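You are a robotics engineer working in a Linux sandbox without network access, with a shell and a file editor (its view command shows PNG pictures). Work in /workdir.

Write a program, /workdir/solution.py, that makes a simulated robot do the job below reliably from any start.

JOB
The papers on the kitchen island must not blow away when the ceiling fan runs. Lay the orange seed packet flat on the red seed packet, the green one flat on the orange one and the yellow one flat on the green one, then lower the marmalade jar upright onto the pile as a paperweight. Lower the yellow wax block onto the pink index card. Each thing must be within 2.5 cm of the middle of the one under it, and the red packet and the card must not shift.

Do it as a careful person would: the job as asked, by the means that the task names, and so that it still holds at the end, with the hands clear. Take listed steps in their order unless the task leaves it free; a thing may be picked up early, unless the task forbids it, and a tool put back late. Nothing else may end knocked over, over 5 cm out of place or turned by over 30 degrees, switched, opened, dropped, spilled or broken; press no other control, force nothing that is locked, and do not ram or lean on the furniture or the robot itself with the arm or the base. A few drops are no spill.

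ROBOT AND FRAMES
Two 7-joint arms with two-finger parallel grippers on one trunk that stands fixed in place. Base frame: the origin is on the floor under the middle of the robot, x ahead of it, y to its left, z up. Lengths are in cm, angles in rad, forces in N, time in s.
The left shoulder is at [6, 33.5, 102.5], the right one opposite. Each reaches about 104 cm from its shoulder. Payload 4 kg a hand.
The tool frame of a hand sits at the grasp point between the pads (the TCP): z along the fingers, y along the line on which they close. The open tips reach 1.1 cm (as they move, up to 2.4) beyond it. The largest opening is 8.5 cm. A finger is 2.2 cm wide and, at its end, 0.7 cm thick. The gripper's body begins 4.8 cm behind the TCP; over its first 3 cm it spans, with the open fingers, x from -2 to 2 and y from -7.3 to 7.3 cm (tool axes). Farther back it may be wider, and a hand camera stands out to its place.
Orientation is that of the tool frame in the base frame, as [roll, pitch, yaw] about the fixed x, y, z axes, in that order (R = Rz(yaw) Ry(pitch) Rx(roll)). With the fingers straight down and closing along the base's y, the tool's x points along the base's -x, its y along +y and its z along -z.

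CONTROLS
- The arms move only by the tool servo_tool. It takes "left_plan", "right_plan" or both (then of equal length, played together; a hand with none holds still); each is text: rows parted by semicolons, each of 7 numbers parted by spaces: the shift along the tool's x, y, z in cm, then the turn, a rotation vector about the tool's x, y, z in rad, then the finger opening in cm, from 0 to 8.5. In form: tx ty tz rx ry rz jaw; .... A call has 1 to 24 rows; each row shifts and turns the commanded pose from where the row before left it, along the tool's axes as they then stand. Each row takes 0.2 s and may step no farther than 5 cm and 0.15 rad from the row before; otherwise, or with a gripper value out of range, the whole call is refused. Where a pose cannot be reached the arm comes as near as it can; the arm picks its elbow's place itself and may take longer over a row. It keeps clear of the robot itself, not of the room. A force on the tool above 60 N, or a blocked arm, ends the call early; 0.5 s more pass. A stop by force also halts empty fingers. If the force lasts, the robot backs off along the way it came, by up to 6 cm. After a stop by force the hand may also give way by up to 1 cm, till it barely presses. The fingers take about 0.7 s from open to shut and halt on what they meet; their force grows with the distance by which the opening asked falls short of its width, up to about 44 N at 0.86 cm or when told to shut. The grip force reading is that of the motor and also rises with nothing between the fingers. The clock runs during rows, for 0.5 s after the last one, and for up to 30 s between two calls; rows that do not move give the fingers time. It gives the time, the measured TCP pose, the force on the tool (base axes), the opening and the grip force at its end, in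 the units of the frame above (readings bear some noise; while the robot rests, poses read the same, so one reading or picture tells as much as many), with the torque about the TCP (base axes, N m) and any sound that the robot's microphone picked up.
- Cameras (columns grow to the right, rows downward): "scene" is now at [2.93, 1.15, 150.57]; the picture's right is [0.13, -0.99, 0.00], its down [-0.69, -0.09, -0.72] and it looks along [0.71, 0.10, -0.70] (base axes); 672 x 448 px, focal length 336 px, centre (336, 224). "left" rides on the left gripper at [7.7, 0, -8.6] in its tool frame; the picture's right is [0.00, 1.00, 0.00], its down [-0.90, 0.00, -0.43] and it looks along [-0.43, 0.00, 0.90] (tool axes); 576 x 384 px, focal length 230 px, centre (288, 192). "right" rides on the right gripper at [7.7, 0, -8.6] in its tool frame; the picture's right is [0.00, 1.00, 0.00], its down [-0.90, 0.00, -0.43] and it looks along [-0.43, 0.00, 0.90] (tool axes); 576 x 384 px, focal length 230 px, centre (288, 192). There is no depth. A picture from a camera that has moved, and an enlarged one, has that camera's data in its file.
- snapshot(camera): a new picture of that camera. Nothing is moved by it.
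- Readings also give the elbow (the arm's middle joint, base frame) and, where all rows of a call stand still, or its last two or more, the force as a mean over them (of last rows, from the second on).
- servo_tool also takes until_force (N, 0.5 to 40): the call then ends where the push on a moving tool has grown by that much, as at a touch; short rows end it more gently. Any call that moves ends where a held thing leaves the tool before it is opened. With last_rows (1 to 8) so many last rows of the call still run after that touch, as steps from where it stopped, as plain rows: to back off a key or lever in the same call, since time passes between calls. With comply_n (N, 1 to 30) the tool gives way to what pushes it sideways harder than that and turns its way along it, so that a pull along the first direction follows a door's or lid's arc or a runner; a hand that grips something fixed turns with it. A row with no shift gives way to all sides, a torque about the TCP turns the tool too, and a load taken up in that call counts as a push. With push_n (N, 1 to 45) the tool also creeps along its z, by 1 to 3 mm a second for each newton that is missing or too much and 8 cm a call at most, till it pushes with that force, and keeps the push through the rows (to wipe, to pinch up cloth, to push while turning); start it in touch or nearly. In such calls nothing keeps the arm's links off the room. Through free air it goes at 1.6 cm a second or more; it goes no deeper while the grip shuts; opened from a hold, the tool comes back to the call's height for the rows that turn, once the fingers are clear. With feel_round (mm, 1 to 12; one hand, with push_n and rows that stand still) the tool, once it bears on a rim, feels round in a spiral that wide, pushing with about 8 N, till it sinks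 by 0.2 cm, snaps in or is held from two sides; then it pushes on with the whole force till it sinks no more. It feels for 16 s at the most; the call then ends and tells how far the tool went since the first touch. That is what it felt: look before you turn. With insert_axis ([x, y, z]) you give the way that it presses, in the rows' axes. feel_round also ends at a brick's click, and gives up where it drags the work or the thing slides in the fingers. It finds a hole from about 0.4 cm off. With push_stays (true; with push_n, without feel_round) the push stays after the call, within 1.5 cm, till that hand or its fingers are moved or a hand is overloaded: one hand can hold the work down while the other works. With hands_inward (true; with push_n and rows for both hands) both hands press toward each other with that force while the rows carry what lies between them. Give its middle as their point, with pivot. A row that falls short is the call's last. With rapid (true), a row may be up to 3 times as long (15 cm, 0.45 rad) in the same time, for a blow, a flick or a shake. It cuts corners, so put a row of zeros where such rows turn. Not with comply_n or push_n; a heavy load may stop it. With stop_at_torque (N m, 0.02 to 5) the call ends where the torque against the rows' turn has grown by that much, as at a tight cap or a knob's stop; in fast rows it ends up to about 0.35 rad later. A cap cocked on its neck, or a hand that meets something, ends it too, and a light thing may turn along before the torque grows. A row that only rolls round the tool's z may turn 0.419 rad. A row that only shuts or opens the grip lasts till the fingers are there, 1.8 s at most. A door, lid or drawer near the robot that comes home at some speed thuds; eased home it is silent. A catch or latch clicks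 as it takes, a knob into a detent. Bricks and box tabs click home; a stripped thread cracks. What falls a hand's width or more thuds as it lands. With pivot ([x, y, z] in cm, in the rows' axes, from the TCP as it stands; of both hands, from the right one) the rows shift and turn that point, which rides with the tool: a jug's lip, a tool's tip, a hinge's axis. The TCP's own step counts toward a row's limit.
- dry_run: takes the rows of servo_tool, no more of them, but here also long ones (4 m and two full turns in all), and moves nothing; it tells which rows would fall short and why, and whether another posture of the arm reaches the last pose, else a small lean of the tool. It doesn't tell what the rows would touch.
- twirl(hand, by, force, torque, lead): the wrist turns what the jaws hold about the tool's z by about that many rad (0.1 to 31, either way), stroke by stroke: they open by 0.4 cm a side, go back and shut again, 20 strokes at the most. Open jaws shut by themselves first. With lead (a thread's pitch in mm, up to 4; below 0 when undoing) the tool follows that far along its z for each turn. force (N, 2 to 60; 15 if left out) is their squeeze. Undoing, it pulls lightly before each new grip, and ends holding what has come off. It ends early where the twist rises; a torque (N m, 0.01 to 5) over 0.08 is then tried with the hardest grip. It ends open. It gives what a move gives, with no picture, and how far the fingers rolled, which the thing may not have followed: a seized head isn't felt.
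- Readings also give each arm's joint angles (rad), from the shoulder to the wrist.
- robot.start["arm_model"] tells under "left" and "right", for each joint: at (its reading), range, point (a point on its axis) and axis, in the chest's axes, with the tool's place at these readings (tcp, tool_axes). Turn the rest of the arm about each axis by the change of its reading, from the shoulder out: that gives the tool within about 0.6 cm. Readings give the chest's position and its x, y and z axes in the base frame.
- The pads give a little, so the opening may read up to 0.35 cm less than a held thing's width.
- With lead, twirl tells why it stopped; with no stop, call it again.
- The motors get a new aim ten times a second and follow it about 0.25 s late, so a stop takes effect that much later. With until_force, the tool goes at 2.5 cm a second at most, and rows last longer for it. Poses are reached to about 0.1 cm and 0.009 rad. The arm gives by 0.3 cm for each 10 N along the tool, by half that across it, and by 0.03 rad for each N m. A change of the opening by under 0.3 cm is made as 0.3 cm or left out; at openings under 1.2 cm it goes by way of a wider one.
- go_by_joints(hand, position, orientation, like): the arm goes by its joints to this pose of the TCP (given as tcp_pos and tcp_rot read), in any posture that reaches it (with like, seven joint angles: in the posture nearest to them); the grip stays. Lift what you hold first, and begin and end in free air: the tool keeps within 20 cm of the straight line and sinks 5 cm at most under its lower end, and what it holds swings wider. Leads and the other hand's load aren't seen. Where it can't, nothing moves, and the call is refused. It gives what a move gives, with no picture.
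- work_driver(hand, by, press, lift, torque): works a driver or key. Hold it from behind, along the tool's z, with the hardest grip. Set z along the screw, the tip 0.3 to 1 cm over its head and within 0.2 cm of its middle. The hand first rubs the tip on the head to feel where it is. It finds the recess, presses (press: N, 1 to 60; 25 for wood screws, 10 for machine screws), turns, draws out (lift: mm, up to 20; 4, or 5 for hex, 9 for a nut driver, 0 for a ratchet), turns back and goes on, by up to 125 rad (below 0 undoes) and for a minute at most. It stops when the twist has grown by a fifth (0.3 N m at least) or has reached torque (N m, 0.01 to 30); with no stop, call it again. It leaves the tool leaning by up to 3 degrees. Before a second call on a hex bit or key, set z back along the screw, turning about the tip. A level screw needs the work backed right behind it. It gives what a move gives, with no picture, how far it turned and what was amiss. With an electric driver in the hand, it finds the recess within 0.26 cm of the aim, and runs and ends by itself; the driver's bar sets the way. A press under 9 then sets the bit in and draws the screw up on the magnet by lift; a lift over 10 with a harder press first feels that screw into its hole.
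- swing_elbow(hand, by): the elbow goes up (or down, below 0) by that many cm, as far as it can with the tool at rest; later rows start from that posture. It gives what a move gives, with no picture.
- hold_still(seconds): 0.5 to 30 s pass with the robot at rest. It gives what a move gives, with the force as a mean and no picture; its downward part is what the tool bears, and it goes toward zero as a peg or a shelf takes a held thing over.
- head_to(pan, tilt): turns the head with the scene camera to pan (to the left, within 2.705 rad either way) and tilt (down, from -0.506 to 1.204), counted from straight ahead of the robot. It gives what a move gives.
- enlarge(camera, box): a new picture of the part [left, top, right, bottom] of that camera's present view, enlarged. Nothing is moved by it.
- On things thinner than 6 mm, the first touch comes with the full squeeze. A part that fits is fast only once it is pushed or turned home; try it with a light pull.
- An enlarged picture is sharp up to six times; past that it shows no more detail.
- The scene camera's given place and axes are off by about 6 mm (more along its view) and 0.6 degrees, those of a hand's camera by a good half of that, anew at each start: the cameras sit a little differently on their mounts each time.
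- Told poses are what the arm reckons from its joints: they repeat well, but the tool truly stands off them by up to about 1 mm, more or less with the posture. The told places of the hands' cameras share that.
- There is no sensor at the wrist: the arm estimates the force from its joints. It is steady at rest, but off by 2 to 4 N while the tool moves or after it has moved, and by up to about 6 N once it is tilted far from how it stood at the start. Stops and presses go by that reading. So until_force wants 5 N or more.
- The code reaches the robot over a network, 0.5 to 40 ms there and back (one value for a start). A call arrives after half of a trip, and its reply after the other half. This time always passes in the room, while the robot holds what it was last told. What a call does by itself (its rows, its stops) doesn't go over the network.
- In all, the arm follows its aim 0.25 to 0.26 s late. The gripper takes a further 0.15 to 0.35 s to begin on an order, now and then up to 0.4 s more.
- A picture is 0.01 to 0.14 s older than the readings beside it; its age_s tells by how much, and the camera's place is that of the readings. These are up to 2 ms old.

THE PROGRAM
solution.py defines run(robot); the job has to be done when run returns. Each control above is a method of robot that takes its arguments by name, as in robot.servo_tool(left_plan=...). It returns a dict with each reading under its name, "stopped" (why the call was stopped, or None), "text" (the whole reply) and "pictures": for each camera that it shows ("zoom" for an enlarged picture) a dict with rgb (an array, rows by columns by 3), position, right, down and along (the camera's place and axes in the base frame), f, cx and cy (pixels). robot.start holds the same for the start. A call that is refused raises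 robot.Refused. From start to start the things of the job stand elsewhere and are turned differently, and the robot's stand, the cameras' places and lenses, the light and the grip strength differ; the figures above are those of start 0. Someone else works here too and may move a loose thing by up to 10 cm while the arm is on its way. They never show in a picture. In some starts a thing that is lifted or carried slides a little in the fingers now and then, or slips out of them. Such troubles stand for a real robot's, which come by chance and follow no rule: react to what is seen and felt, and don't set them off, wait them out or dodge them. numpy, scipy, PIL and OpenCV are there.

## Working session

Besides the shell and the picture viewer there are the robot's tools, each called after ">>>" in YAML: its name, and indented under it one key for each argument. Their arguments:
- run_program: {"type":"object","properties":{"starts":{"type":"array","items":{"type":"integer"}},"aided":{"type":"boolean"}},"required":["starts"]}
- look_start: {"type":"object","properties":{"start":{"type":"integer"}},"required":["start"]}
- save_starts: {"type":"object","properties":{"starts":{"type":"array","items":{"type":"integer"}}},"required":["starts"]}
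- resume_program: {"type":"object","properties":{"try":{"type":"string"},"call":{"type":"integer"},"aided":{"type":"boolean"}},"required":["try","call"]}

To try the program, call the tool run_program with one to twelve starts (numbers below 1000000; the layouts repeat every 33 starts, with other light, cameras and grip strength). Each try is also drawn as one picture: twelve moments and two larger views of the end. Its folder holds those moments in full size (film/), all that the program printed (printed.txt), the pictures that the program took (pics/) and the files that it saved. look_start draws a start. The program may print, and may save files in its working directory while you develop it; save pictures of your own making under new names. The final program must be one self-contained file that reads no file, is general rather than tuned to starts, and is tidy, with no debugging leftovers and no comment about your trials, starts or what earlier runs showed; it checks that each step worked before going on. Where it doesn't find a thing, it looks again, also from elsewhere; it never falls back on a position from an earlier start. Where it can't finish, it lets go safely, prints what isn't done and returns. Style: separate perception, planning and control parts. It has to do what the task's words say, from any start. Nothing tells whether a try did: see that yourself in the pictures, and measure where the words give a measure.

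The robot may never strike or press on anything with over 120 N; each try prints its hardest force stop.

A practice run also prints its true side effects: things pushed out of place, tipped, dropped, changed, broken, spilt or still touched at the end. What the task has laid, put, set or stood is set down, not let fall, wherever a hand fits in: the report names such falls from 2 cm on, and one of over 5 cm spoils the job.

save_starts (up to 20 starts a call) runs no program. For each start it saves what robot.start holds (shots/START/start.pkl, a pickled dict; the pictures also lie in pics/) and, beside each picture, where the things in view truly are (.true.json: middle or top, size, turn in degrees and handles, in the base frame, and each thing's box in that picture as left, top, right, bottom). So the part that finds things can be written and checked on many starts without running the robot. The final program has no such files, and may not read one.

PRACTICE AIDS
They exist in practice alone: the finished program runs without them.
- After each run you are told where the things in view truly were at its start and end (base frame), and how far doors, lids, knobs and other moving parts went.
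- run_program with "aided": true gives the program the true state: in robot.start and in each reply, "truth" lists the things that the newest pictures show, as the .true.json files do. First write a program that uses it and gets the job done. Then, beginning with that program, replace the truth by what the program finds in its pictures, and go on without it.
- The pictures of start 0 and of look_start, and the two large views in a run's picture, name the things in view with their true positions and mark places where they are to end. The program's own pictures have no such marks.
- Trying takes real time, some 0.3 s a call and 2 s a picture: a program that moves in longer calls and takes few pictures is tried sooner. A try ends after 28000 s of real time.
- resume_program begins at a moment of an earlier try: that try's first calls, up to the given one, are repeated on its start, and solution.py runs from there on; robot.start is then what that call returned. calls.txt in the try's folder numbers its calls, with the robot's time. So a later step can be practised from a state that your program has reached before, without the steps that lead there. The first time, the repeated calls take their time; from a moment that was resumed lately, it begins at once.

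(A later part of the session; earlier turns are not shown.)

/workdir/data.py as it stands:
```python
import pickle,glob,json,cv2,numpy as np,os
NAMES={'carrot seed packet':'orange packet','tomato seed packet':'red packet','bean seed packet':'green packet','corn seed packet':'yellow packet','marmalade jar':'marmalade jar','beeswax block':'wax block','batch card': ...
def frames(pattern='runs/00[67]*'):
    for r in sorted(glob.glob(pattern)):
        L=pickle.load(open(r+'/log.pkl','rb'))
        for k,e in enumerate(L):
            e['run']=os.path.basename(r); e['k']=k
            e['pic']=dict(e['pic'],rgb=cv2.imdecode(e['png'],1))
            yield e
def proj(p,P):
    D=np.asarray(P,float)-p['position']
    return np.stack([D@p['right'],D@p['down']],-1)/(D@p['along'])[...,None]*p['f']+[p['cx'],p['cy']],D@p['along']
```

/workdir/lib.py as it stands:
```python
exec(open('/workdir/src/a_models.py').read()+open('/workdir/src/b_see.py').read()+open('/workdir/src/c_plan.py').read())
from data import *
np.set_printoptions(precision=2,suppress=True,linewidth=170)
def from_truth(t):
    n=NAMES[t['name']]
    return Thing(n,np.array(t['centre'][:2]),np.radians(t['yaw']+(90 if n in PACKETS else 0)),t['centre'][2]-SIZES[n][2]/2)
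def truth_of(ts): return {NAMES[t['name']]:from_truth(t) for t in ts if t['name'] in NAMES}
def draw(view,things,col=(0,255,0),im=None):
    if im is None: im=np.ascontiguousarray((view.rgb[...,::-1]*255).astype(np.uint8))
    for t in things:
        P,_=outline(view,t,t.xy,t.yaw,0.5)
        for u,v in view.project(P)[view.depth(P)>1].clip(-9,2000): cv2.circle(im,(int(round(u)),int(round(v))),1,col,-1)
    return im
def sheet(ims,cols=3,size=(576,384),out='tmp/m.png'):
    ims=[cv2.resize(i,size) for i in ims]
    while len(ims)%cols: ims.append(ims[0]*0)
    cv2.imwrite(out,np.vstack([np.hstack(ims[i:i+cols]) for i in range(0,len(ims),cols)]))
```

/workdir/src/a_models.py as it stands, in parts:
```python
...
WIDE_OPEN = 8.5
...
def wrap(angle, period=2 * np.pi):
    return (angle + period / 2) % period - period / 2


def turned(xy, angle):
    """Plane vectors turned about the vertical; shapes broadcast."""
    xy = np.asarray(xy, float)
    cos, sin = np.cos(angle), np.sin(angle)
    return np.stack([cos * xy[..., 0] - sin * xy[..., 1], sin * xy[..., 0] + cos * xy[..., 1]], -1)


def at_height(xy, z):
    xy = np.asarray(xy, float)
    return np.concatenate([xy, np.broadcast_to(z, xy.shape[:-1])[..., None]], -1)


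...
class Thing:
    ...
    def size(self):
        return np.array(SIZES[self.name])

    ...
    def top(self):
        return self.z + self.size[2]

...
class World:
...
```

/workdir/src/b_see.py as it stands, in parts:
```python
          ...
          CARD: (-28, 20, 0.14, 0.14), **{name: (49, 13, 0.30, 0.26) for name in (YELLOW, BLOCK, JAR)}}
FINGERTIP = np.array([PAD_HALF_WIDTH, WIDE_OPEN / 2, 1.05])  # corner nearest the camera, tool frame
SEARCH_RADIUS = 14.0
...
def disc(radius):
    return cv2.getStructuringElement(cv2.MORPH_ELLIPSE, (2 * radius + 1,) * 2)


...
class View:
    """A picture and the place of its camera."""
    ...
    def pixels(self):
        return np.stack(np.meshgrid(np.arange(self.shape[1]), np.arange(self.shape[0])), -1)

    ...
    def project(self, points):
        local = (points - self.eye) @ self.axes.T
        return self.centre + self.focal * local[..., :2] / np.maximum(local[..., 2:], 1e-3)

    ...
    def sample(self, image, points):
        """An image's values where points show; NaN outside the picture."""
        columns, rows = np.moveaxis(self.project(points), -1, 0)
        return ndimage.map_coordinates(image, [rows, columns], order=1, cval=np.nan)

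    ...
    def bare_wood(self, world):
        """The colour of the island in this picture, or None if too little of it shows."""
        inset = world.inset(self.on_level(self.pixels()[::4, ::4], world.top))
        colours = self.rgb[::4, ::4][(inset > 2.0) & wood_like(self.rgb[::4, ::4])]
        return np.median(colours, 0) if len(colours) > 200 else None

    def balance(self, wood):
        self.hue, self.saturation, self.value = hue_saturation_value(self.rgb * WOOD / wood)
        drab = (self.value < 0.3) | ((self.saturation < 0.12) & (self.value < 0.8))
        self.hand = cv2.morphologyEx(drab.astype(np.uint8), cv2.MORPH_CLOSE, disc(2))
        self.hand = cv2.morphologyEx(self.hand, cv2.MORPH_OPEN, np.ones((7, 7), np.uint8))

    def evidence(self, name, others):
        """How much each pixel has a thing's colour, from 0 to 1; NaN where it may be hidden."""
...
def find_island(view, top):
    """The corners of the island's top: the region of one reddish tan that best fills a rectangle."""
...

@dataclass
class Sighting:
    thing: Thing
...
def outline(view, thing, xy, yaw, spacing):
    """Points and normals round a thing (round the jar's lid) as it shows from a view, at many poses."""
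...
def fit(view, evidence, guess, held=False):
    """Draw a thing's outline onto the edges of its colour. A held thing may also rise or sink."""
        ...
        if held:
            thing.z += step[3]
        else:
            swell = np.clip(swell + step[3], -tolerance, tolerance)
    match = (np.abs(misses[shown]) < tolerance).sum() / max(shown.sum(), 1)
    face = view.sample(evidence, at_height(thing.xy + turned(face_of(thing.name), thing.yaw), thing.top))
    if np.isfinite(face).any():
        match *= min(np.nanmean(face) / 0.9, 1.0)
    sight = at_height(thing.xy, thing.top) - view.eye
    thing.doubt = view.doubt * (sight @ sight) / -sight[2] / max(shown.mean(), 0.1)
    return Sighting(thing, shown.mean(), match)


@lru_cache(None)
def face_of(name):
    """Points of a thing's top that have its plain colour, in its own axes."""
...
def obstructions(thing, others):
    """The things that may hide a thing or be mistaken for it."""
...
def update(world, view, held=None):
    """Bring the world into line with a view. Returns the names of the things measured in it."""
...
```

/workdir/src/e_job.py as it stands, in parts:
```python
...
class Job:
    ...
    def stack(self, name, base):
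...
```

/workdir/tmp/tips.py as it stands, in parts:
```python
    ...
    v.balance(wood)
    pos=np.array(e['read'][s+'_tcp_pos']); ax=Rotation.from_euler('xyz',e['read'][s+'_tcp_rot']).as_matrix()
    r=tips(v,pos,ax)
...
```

View /workdir/tmp/m.png

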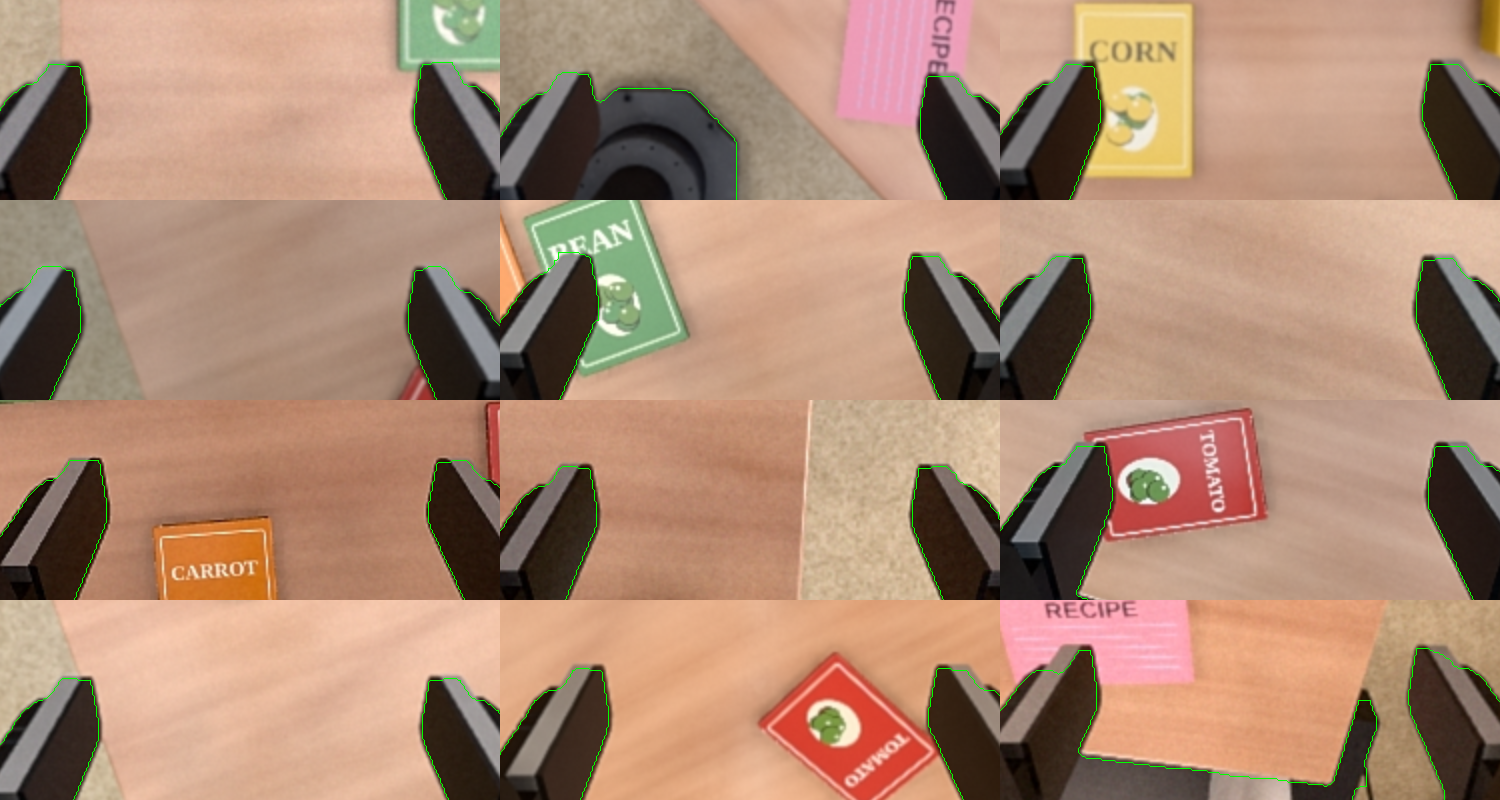

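```bash
cd /workdir; python3 - <<'E'
s=open('src/b_see.py').read()
s=s.replace('''@dataclass
class Sighting:''','''def mount_error(view, tcp, axes):
    """How far a hand's camera sits from its told place, in tool axes, judged by the open fingertips.

    None where a fingertip does not stand out from what lies behind it.
    """
    corners = tcp + FINGERTIP * [[1, -1, 1], [1, 1, 1]] @ axes.T
    hand, window, tips = view.pixels()[view.hand > 0], 0.12 * view.focal, []
    for expected, inward in zip(view.project(corners), (1, -1)):
        near = hand[np.abs(hand - expected).max(1) < window]
        lead = near @ [inward, -1]
        tips.append(near[lead >= lead.max() - 1].mean(0) if len(near) else expected + window)
        if np.abs(tips[-1] - expected).max() > 0.75 * window:
            return None
    if abs(tips[0][1] - tips[1][1]) > 3.0:
        return None
    rays = view.rays(np.array(tips))
    eye = (corners - rays * WIDE_OPEN / np.linalg.norm(rays[0] - rays[1])).mean(0)
    return (eye - view.eye) @ axes


@dataclass
class Sighting:''')
s=s.replace('''    sight = at_height(thing.xy, thing.top) - view.eye
    thing.doubt''','''    sight = at_height(thing.xy, thing.top) - view.eye
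    DBG.update(swell=swell, misses=misses, near=points[:, 2] < thing.top - 0.01, print=printed(view, thing), face=np.nanmean(face) if np.isfinite(face).any() else np.nan, shown=shown)
    thing.doubt''')
s=s.replace('''@lru_cache(None)
def face_of''','''DBG = {}
def printed(view, thing):
    """How much the brightness changes from point to point in the middle of a thing's top."""
    grid = np.stack(np.meshgrid(*(np.arange(-0.28, 0.29, 0.4 / side) * side
                                  for side in thing.size[:2])), -1)
    shades = view.sample(view.shade, at_height(thing.xy + turned(grid, thing.yaw), thing.top))
    changes = np.abs(np.diff(shades, axis=0)) / shades[1:]
    return np.nanmean(changes) if np.isfinite(changes).mean() > 0.5 else np.nan


@lru_cache(None)
def face_of''')
s=s.replace('''np.ones((7, 7), np.uint8))
''','''np.ones((7, 7), np.uint8))
        self.shade = np.where(cv2.dilate(self.hand, disc(3)), np.nan, self.rgb.mean(2) + 0.05)
''')
open('src/b_see.py','w').write(s)
E
cat > tmp/ev.py <<'E'
import sys; sys.path.insert(0,'.')
from lib import *
import lib
FR=list(frames(sys.argv[1] if len(sys.argv)>1 else 'runs/00[67]*'))
CAL={}
for e in FR:
    if e['k']==1: corners=find_island(View(e['pic'],0),88.)
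    e['corners']=corners if e['k'] else None
    s=e['cam']
    if s=='scene' or e['opening'][s]<8.4: continue
    v=View(e['pic'],0); v.balance(v.bare_wood(World(88.,corners)))
    r=mount_error(v,np.array(e['read'][s+'_tcp_pos']),Rotation.from_euler('xyz',e['read'][s+'_tcp_rot']).as_matrix())
    CAL.setdefault((e['run'],s),[]).append(r)
print('valid',[ '%d/%d'%(sum(x is not None for x in v),len(v)) for v in CAL.values()])
print('worst dev',[np.abs(np.array([x for x in v if x is not None])-np.median([x for x in v if x is not None],0)).max().round(2).item() for v in CAL.values()])
CAL={k:np.median([x for x in v if x is not None],0) for k,v in CAL.items()}
rows=[]
for e in FR:
    s=e['cam']
    if s=='scene' and e['box'] is None: continue
    v=View(e['pic'],0.008); w=World(88.,e['corners']); v.balance(v.bare_wood(w)); ax=np.eye(3); cal=np.zeros(3)
    if s!='scene':
        ax=Rotation.from_euler('xyz',e['read'][s+'_tcp_rot']).as_matrix(); cal=CAL[e['run'],s]; v.eye+=ax@cal
    T=truth_of(e['read']['truth'])
    held=e['loads'].get(s,{}).get('name')
    for n,t in T.items():
        if t.top>v.eye[2]-4: continue
        g=replace(t,xy=t.xy+np.random.randn(2)*.3,yaw=t.yaw+np.random.randn()*.03)
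        S=fit(v,v.evidence(n,obstructions(t,T.values())),g,n==held); D=dict(lib.DBG)
        h=e['pose'][s][3] if s!='scene' else 0
        m=D['misses']+D['swell']
        rows.append(dict(run=e['run'],k=e['k'],cam=s,name=n,held=n==held,dist=np.linalg.norm(v.eye-at_height(t.xy,t.top)),err=turned(S.thing.xy-t.xy,-h),dz=S.thing.z-t.z,dyaw=np.degrees(wrap(S.thing.yaw-t.yaw,np.pi)),shown=S.shown,match=S.match,doubt=S.thing.doubt,swell=D['swell'],print=D['print'],face=D['face'],cal=cal,
           near=np.nanmedian(m[D['near']]) if np.isfinite(m[D['near']]).any() else np.nan,far=np.nanmedian(m[~D['near']]) if np.isfinite(m[~D['near']]).any() else np.nan,tcpd=np.linalg.norm(e['pose'][s][:2]-t.xy) if s!='scene' else 99,tz=e['pose'][s][2]-88 if s!='scene' else 99))
pickle.dump(rows,open('tmp/rows.pkl','wb'))
E
time python3 tmp/ev.py; cat > tmp/rep.py <<'E'
import pickle,numpy as np
np.set_printoptions(precision=2,suppress=True,linewidth=190)
R=pickle.load(open('tmp/rows.pkl','rb'))
def rep(tag,rs):
    if not rs: return
    g=lambda k:np.array([r[k] for r in rs],float)
    print('%-22s n%3d'%(tag,len(rs)),'err mean',g('err').mean(0),'sd',g('err').std(0),'max',np.abs(g('err')).max(0),'dz %.2f %.2f'%(g('dz').mean(),g('dz').std()),'yaw %.1f'%np.abs(g('dyaw')).max(),'match',np.percentile(g('match'),[0,10,50]),'shown %.2f'%g('shown').min(),'near/far %.2f %.2f'%(np.nanmedian(g('near')),np.nanmedian(g('far'))),'print',np.nanpercentile(g('print'),[0,5,95,100])*10)
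groups={'packet':lambda n:'packet' in n,'orange':lambda n:'orange' in n,'yellow':lambda n:'yellow' in n,'jar':lambda n:'jar' in n,'block':lambda n:'block' in n,'card':lambda n:'card' in n}
for gn,f in groups.items():
    rs=[r for r in R if f(r['name']) and r['shown']>.3]
    rep(gn+' hover',[r for r in rs if not r['held'] and r['tcpd']<4.5 and r['tz']<16.5])
    rep(gn+' held',[r for r in rs if r['held']])
    rep(gn+' look',[r for r in rs if r['tcpd']<12 and 16.5<r['tz']<50])
    rep(gn+' other',[r for r in rs if r['cam']!='scene' and r['tcpd']>12])
    rep(gn+' scene',[r for r in rs if r['cam']=='scene'])
E
python3 tmp/rep.py
```

```text
valid ['8/8', '6/9', '10/13', '7/9', '8/11', '5/9', '10/11', '5/6', '16/23', '2/3', '9/15', '2/3', '14/15', '2/3', '11/11', '7/7', '9/18', '19/19', '4/6', '13/14', '2/3', '4/5', '6/12', '10/12', '6/6', '11/15', '2/3']
worst dev [0.05, 0.08, 0.08, 0.12, 0.11, 0.09, 0.1, 0.1, 0.08, 0.0, 0.07, 0.02, 0.05, 0.01, 0.05, 0.17, 0.15, 0.12, 0.04, 0.09, 0.03, 0.03, 0.06, 0.09, 0.08, 0.06, 0.04]
packet hover           n 54 err mean [ 0.37 -0.03] sd [0.07 0.07] max [0.57 0.26] dz 0.00 0.00 yaw 0.6 match [0.96 0.97 1.  ] shown 0.36 near/far -0.12 -0.08 print [0.62 1.   2.75 3.25]
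packet held            n 86 err mean [ 0.25 -0.03] sd [0.07 0.08] max [0.41 0.4 ] dz -0.30 0.17 yaw 0.7 match [0.8  0.96 1.  ] shown 0.36 near/far 0.01 -0.00 print [1.02 1.17 3.2  3.44]
packet look            n142 err mean [ 0.28 -0.05] sd [0.1  0.09] max [0.49 0.27] dz 0.00 0.00 yaw 1.5 match [0.49 0.89 1.  ] shown 0.35 near/far -0.04 -0.03 print [0.26 0.46 1.91 2.63]
packet other           n214 err mean [ 0.3  -0.03] sd [0.15 0.19] max [0.85 0.58] dz 0.00 0.00 yaw 1.9 match [0.   0.98 1.  ] shown 0.31 near/far -0.08 -0.09 print [0.35 0.57 2.   3.21]
packet scene           n 69 err mean [0.04 0.06] sd [0.75 0.59] max [1.76 1.7 ] dz 0.00 0.00 yaw 1.9 match [0.19 0.38 1.  ] shown 0.34 near/far -0.04 -0.04 print [0.17 0.47 1.68 1.85]
orange hover           n 17 err mean [ 0.38 -0.05] sd [0.04 0.06] max [0.48 0.19] dz 0.00 0.00 yaw 0.4 match [0.98 0.99 1.  ] shown 0.68 near/far -0.11 -0.09 print [1.02 1.03 1.36 1.36]
orange held            n 29 err mean [ 0.25 -0.05] sd [0.06 0.1 ] max [0.33 0.4 ] dz -0.32 0.24 yaw 0.5 match [0.8  0.89 1.  ] shown 0.47 near/far 0.01 -0.01 print [1.02 1.06 1.49 1.5 ]
orange look            n 43 err mean [ 0.28 -0.05] sd [0.12 0.07] max [0.49 0.2 ] dz 0.00 0.00 yaw 1.5 match [0.57 0.89 1.  ] shown 0.72 near/far -0.00 0.00 print [0.4  0.46 1.13 1.16]
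orange other           n 35 err mean [0.3  0.01] sd [0.13 0.25] max [0.54 0.58] dz 0.00 0.00 yaw 1.9 match [0.   0.83 1.  ] shown 0.31 near/far -0.07 -0.06 print [0.35 0.43 1.04 1.72]
orange scene           n 14 err mean [0.12 0.1 ] sd [0.59 0.57] max [1.   1.21] dz 0.00 0.00 yaw 1.9 match [0.19 0.39 0.99] shown 0.88 near/far 0.02 0.02 print [0.17 0.36 1.08 1.46]
yellow hover           n 21 err mean [ 0.36 -0.04] sd [0.09 0.06] max [0.57 0.26] dz 0.00 0.00 yaw 0.5 match [0.96 0.96 1.  ] shown 0.36 near/far -0.10 -0.04 print [0.62 0.83 2.64 2.67]
yellow held            n 29 err mean [ 0.26 -0.01] sd [0.09 0.07] max [0.38 0.21] dz -0.24 0.11 yaw 0.7 match [0.95 0.98 1.  ] shown 0.36 near/far 0.01 -0.00 print [1.36 1.4  3.14 3.25]
yellow look            n 46 err mean [ 0.26 -0.05] sd [0.08 0.08] max [0.49 0.27] dz 0.00 0.00 yaw 1.1 match [0.49 0.89 1.  ] shown 0.35 near/far -0.02 -0.02 print [0.26 0.37 1.63 1.78]
yellow other           n 78 err mean [ 0.3  -0.02] sd [0.12 0.19] max [0.7  0.52] dz 0.00 0.00 yaw 1.4 match [0.75 1.   1.  ] shown 0.31 near/far -0.03 -0.05 print [0.5  0.62 1.73 1.95]
yellow scene           n 27 err mean [0.05 0.07] sd [0.76 0.59] max [1.67 1.55] dz 0.00 0.00 yaw 1.6 match [0.31 0.49 1.  ] shown 0.34 near/far 0.03 0.03 print [0.44 0.47 1.42 1.69]
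jar hover              n 15 err mean [ 0.31 -0.04] sd [0.07 0.06] max [0.42 0.16] dz 0.00 0.00 yaw 2.4 match [0.81 0.93 1.  ] shown 0.79 near/far -0.04 0.07 print [0.35 0.44 1.27 1.32]
jar held               n 26 err mean [ 0.31 -0.02] sd [0.26 0.1 ] max [1.02 0.26] dz -0.09 0.25 yaw 4.1 match [0.43 0.64 0.96] shown 0.33 near/far -0.00 0.00 print [0.32 0.55 1.76 1.99]
jar look               n 52 err mean [ 0.31 -0.03] sd [0.1  0.11] max [0.68 0.63] dz 0.00 0.00 yaw 4.8 match [0.44 0.59 1.  ] shown 0.91 near/far 0.01 0.06 print [0.15 0.17 0.66 0.75]
jar other              n 49 err mean [ 0.32 -0.15] sd [0.25 0.4 ] max [0.76 1.55] dz 0.00 0.00 yaw 4.2 match [0.   0.66 0.85] shown 0.30 near/far -0.11 -0.03 print [0.12 0.17 0.57 0.76]
jar scene              n 28 err mean [ 0.   -0.01] sd [1.23 0.67] max [2.75 1.62] dz 0.00 0.00 yaw 3.6 match [0.41 0.74 0.91] shown 0.40 near/far -0.08 -0.03 print [0.15 0.16 0.44 0.45]
block hover            n 15 err mean [0.36 0.01] sd [0.07 0.06] max [0.52 0.15] dz 0.00 0.00 yaw 0.7 match [0.93 0.93 1.  ] shown 0.80 near/far -0.17 -0.08 print [0.06 0.07 0.12 0.13]
block held             n 28 err mean [0.16 0.01] sd [0.2  0.07] max [0.5  0.16] dz -0.51 0.15 yaw 0.9 match [1. 1. 1.] shown 0.35 near/far -0.00 0.01 print [0.12 0.12 0.2  0.22]
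block look             n 30 err mean [ 0.24 -0.03] sd [0.06 0.06] max [0.4  0.13] dz 0.00 0.00 yaw 0.8 match [0.91 0.98 1.  ] shown 0.91 near/far -0.10 -0.07 print [0.02 0.02 0.09 0.11]
block other            n 52 err mean [ 0.27 -0.01] sd [0.16 0.19] max [0.67 0.61] dz 0.00 0.00 yaw 1.2 match [0.48 0.94 0.99] shown 0.33 near/far -0.16 -0.16 print [0.02 0.02 0.08 0.09]
block scene            n 28 err mean [0.06 0.13] sd [0.87 0.54] max [1.79 1.37] dz 0.00 0.00 yaw 8.8 match [0.11 0.93 0.94] shown 0.61 near/far -0.17 -0.17 print [0.01 0.02 0.27 1.02]
card hover             n  8 err mean [0.26 0.02] sd [0.05 0.07] max [0.33 0.15] dz 0.00 0.00 yaw 0.5 match [1. 1. 1.] shown 0.31 near/far -0.05 -0.04 print [0.07 0.08 0.14 0.14]
card look              n 21 err mean [ 0.29 -0.04] sd [0.08 0.06] max [0.4  0.19] dz 0.00 0.00 yaw 0.6 match [1. 1. 1.] shown 0.53 near/far -0.09 -0.09 print [0.02 0.03 0.27 0.27]
card other             n115 err mean [ 0.34 -0.07] sd [0.12 0.17] max [0.97 0.69] dz 0.00 0.00 yaw 0.9 match [0.73 1.   1.  ] shown 0.31 near/far -0.06 -0.07 print [0.18 0.2  0.42 0.55]
card scene             n 26 err mean [0.13 0.01] sd [0.7  0.57] max [1.49 1.44] dz 0.00 0.00 yaw 1.3 match [0.16 0.38 1.  ] shown 0.34 near/far -0.06 -0.09 print [0.16 0.19 0.68 0.7 ]
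real	0m32.774s
user	0m32.105s
sys	0m0.688s
```

```bash
cd /workdir; sed -i 's/FINGERTIP = np.array(\[PAD_HALF_WIDTH, WIDE_OPEN \/ 2, 1.05\])/FINGERTIP = np.array([0.76, WIDE_OPEN \/ 2, 0.95])/' src/b_see.py; python3 tmp/ev.py >/dev/null; python3 tmp/rep.py | grep -E "^(packet|jar|block)" | cut -c1-175; cat > tmp/bad.py <<'E'
import sys; sys.path.insert(0,'.')
from lib import *
R=pickle.load(open('tmp/rows.pkl','rb'))
B=[r for r in R if r['shown']>.3 and r['match']<float(sys.argv[2]) and sys.argv[1] in r['name'] and (r['cam']!='scene' or r['k']==2)]
B.sort(key=lambda r:r['match']); print(len(B)); ims=[]
for r in B[:int(sys.argv[3])]:
    L=pickle.load(open(f"runs/{r['run']}/log.pkl",'rb')); e=L[r['k']]; dec=lambda e:dict(e['pic'],rgb=cv2.imdecode(e['png'],1))
    v=View(dec(e),0); w=World(88.,find_island(View(dec(L[1]),0),88.)); v.balance(v.bare_wood(w)); s=e['cam']
    if s!='scene': v.eye+=Rotation.from_euler('xyz',e['read'][s+'_tcp_rot']).as_matrix()@r['cal']
    T=truth_of(e['read']['truth']); t=T[r['name']]; ev=v.evidence(t.name,obstructions(t,T.values()))
    P=v.project(outline(v,t,t.xy,t.yaw,.5)[0]); c=P.mean(0).astype(int); h=int(np.abs(P-c).max()*1.4)
    a=draw(v,[]); b=draw(v,[t],im=np.repeat((np.nan_to_num(ev,nan=.5)*255).astype(np.uint8)[...,None],3,2))
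    crop=lambda im:cv2.resize(cv2.getRectSubPix(im,(2*h,2*h),(float(c[0]),float(c[1]))),(190,190))
    im=np.hstack([crop(a),crop(b)]); cv2.putText(im,'%s:%d m%.2f s%.2f'%(r['run'][4:],r['k'],r['match'],r['shown']),(2,12),0,.42,(255,0,0),1); ims.append(im)
sheet(ims,4,(380,190))
E
python3 tmp/bad.py '' 0.66 24
```

```text
packet hover           n 54 err mean [ 0.   -0.03] sd [0.06 0.07] max [0.19 0.26] dz 0.00 0.00 yaw 0.6 match [0.96 0.98 1.  ] shown 0.32 near/far -0.09 -0.07 print [0.62 1.01 
packet held            n 86 err mean [-0.09 -0.02] sd [0.08 0.07] max [0.3  0.22] dz -0.29 0.16 yaw 0.7 match [0.73 0.96 1.  ] shown 0.36 near/far 0.01 -0.00 print [1.02 1.17 
packet look            n143 err mean [-0.08 -0.04] sd [0.1  0.09] max [0.61 0.27] dz 0.00 0.00 yaw 1.4 match [0.5  0.89 1.  ] shown 0.31 near/far -0.04 -0.03 print [0.23 0.44 
packet other           n213 err mean [-0.05 -0.03] sd [0.12 0.18] max [0.43 0.58] dz 0.00 0.00 yaw 1.9 match [0.41 0.98 1.  ] shown 0.31 near/far -0.08 -0.08 print [0.35 0.57 
packet scene           n 71 err mean [-0.03  0.04] sd [0.75 0.6 ] max [2.23 1.82] dz 0.00 0.00 yaw 2.3 match [0.13 0.34 1.  ] shown 0.34 near/far -0.05 -0.03 print [0.27 0.47 
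jar hover              n 15 err mean [-0.05 -0.04] sd [0.09 0.06] max [0.25 0.17] dz 0.00 0.00 yaw 7.2 match [0.81 0.91 1.  ] shown 0.74 near/far -0.04 0.05 print [0.31 0.41 1
jar held               n 26 err mean [-0.03 -0.02] sd [0.26 0.1 ] max [0.69 0.29] dz -0.14 0.19 yaw 2.9 match [0.53 0.64 0.95] shown 0.30 near/far -0.01 0.00 print [0.33 0.51 
jar look               n 52 err mean [-0.07 -0.  ] sd [0.12 0.1 ] max [0.45 0.49] dz 0.00 0.00 yaw 4.7 match [0.49 0.58 1.  ] shown 0.88 near/far 0.00 0.05 print [0.14 0.17 0.
jar other              n 47 err mean [-0.02 -0.07] sd [0.21 0.27] max [0.88 0.89] dz 0.00 0.00 yaw 4.7 match [0.26 0.67 0.85] shown 0.30 near/far -0.11 -0.04 print [0.15 0.18 
jar scene              n 28 err mean [-0.1   0.05] sd [1.18 0.68] max [2.75 1.62] dz 0.00 0.00 yaw 3.0 match [0.   0.72 0.91] shown 0.47 near/far -0.07 -0.03 print [0.15 0.16 
block hover            n 15 err mean [0.   0.01] sd [0.07 0.06] max [0.12 0.15] dz 0.00 0.00 yaw 0.7 match [0.93 0.96 1.  ] shown 0.80 near/far -0.16 -0.09 print [0.06 0.07 0.
block held             n 28 err mean [-0.18  0.01] sd [0.21 0.07] max [0.52 0.16] dz -0.53 0.11 yaw 0.9 match [1. 1. 1.] shown 0.35 near/far -0.00 0.00 print [0.12 0.12 0.2  0
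block look             n 30 err mean [-0.12 -0.03] sd [0.06 0.06] max [0.24 0.13] dz 0.00 0.00 yaw 0.8 match [0.93 0.98 1.  ] shown 0.94 near/far -0.10 -0.08 print [0.02 0.02 
block other            n 52 err mean [-0.08 -0.01] sd [0.12 0.18] max [0.38 0.52] dz 0.00 0.00 yaw 1.2 match [0.85 0.92 0.98] shown 0.33 near/far -0.17 -0.16 print [0.02 0.02 
block scene            n 28 err mean [0.08 0.07] sd [0.86 0.63] max [1.79 1.64] dz 0.00 0.00 yaw 8.8 match [0.11 0.93 0.95] shown 0.61 near/far -0.17 -0.17 print [0.01 0.02 0.
40
```

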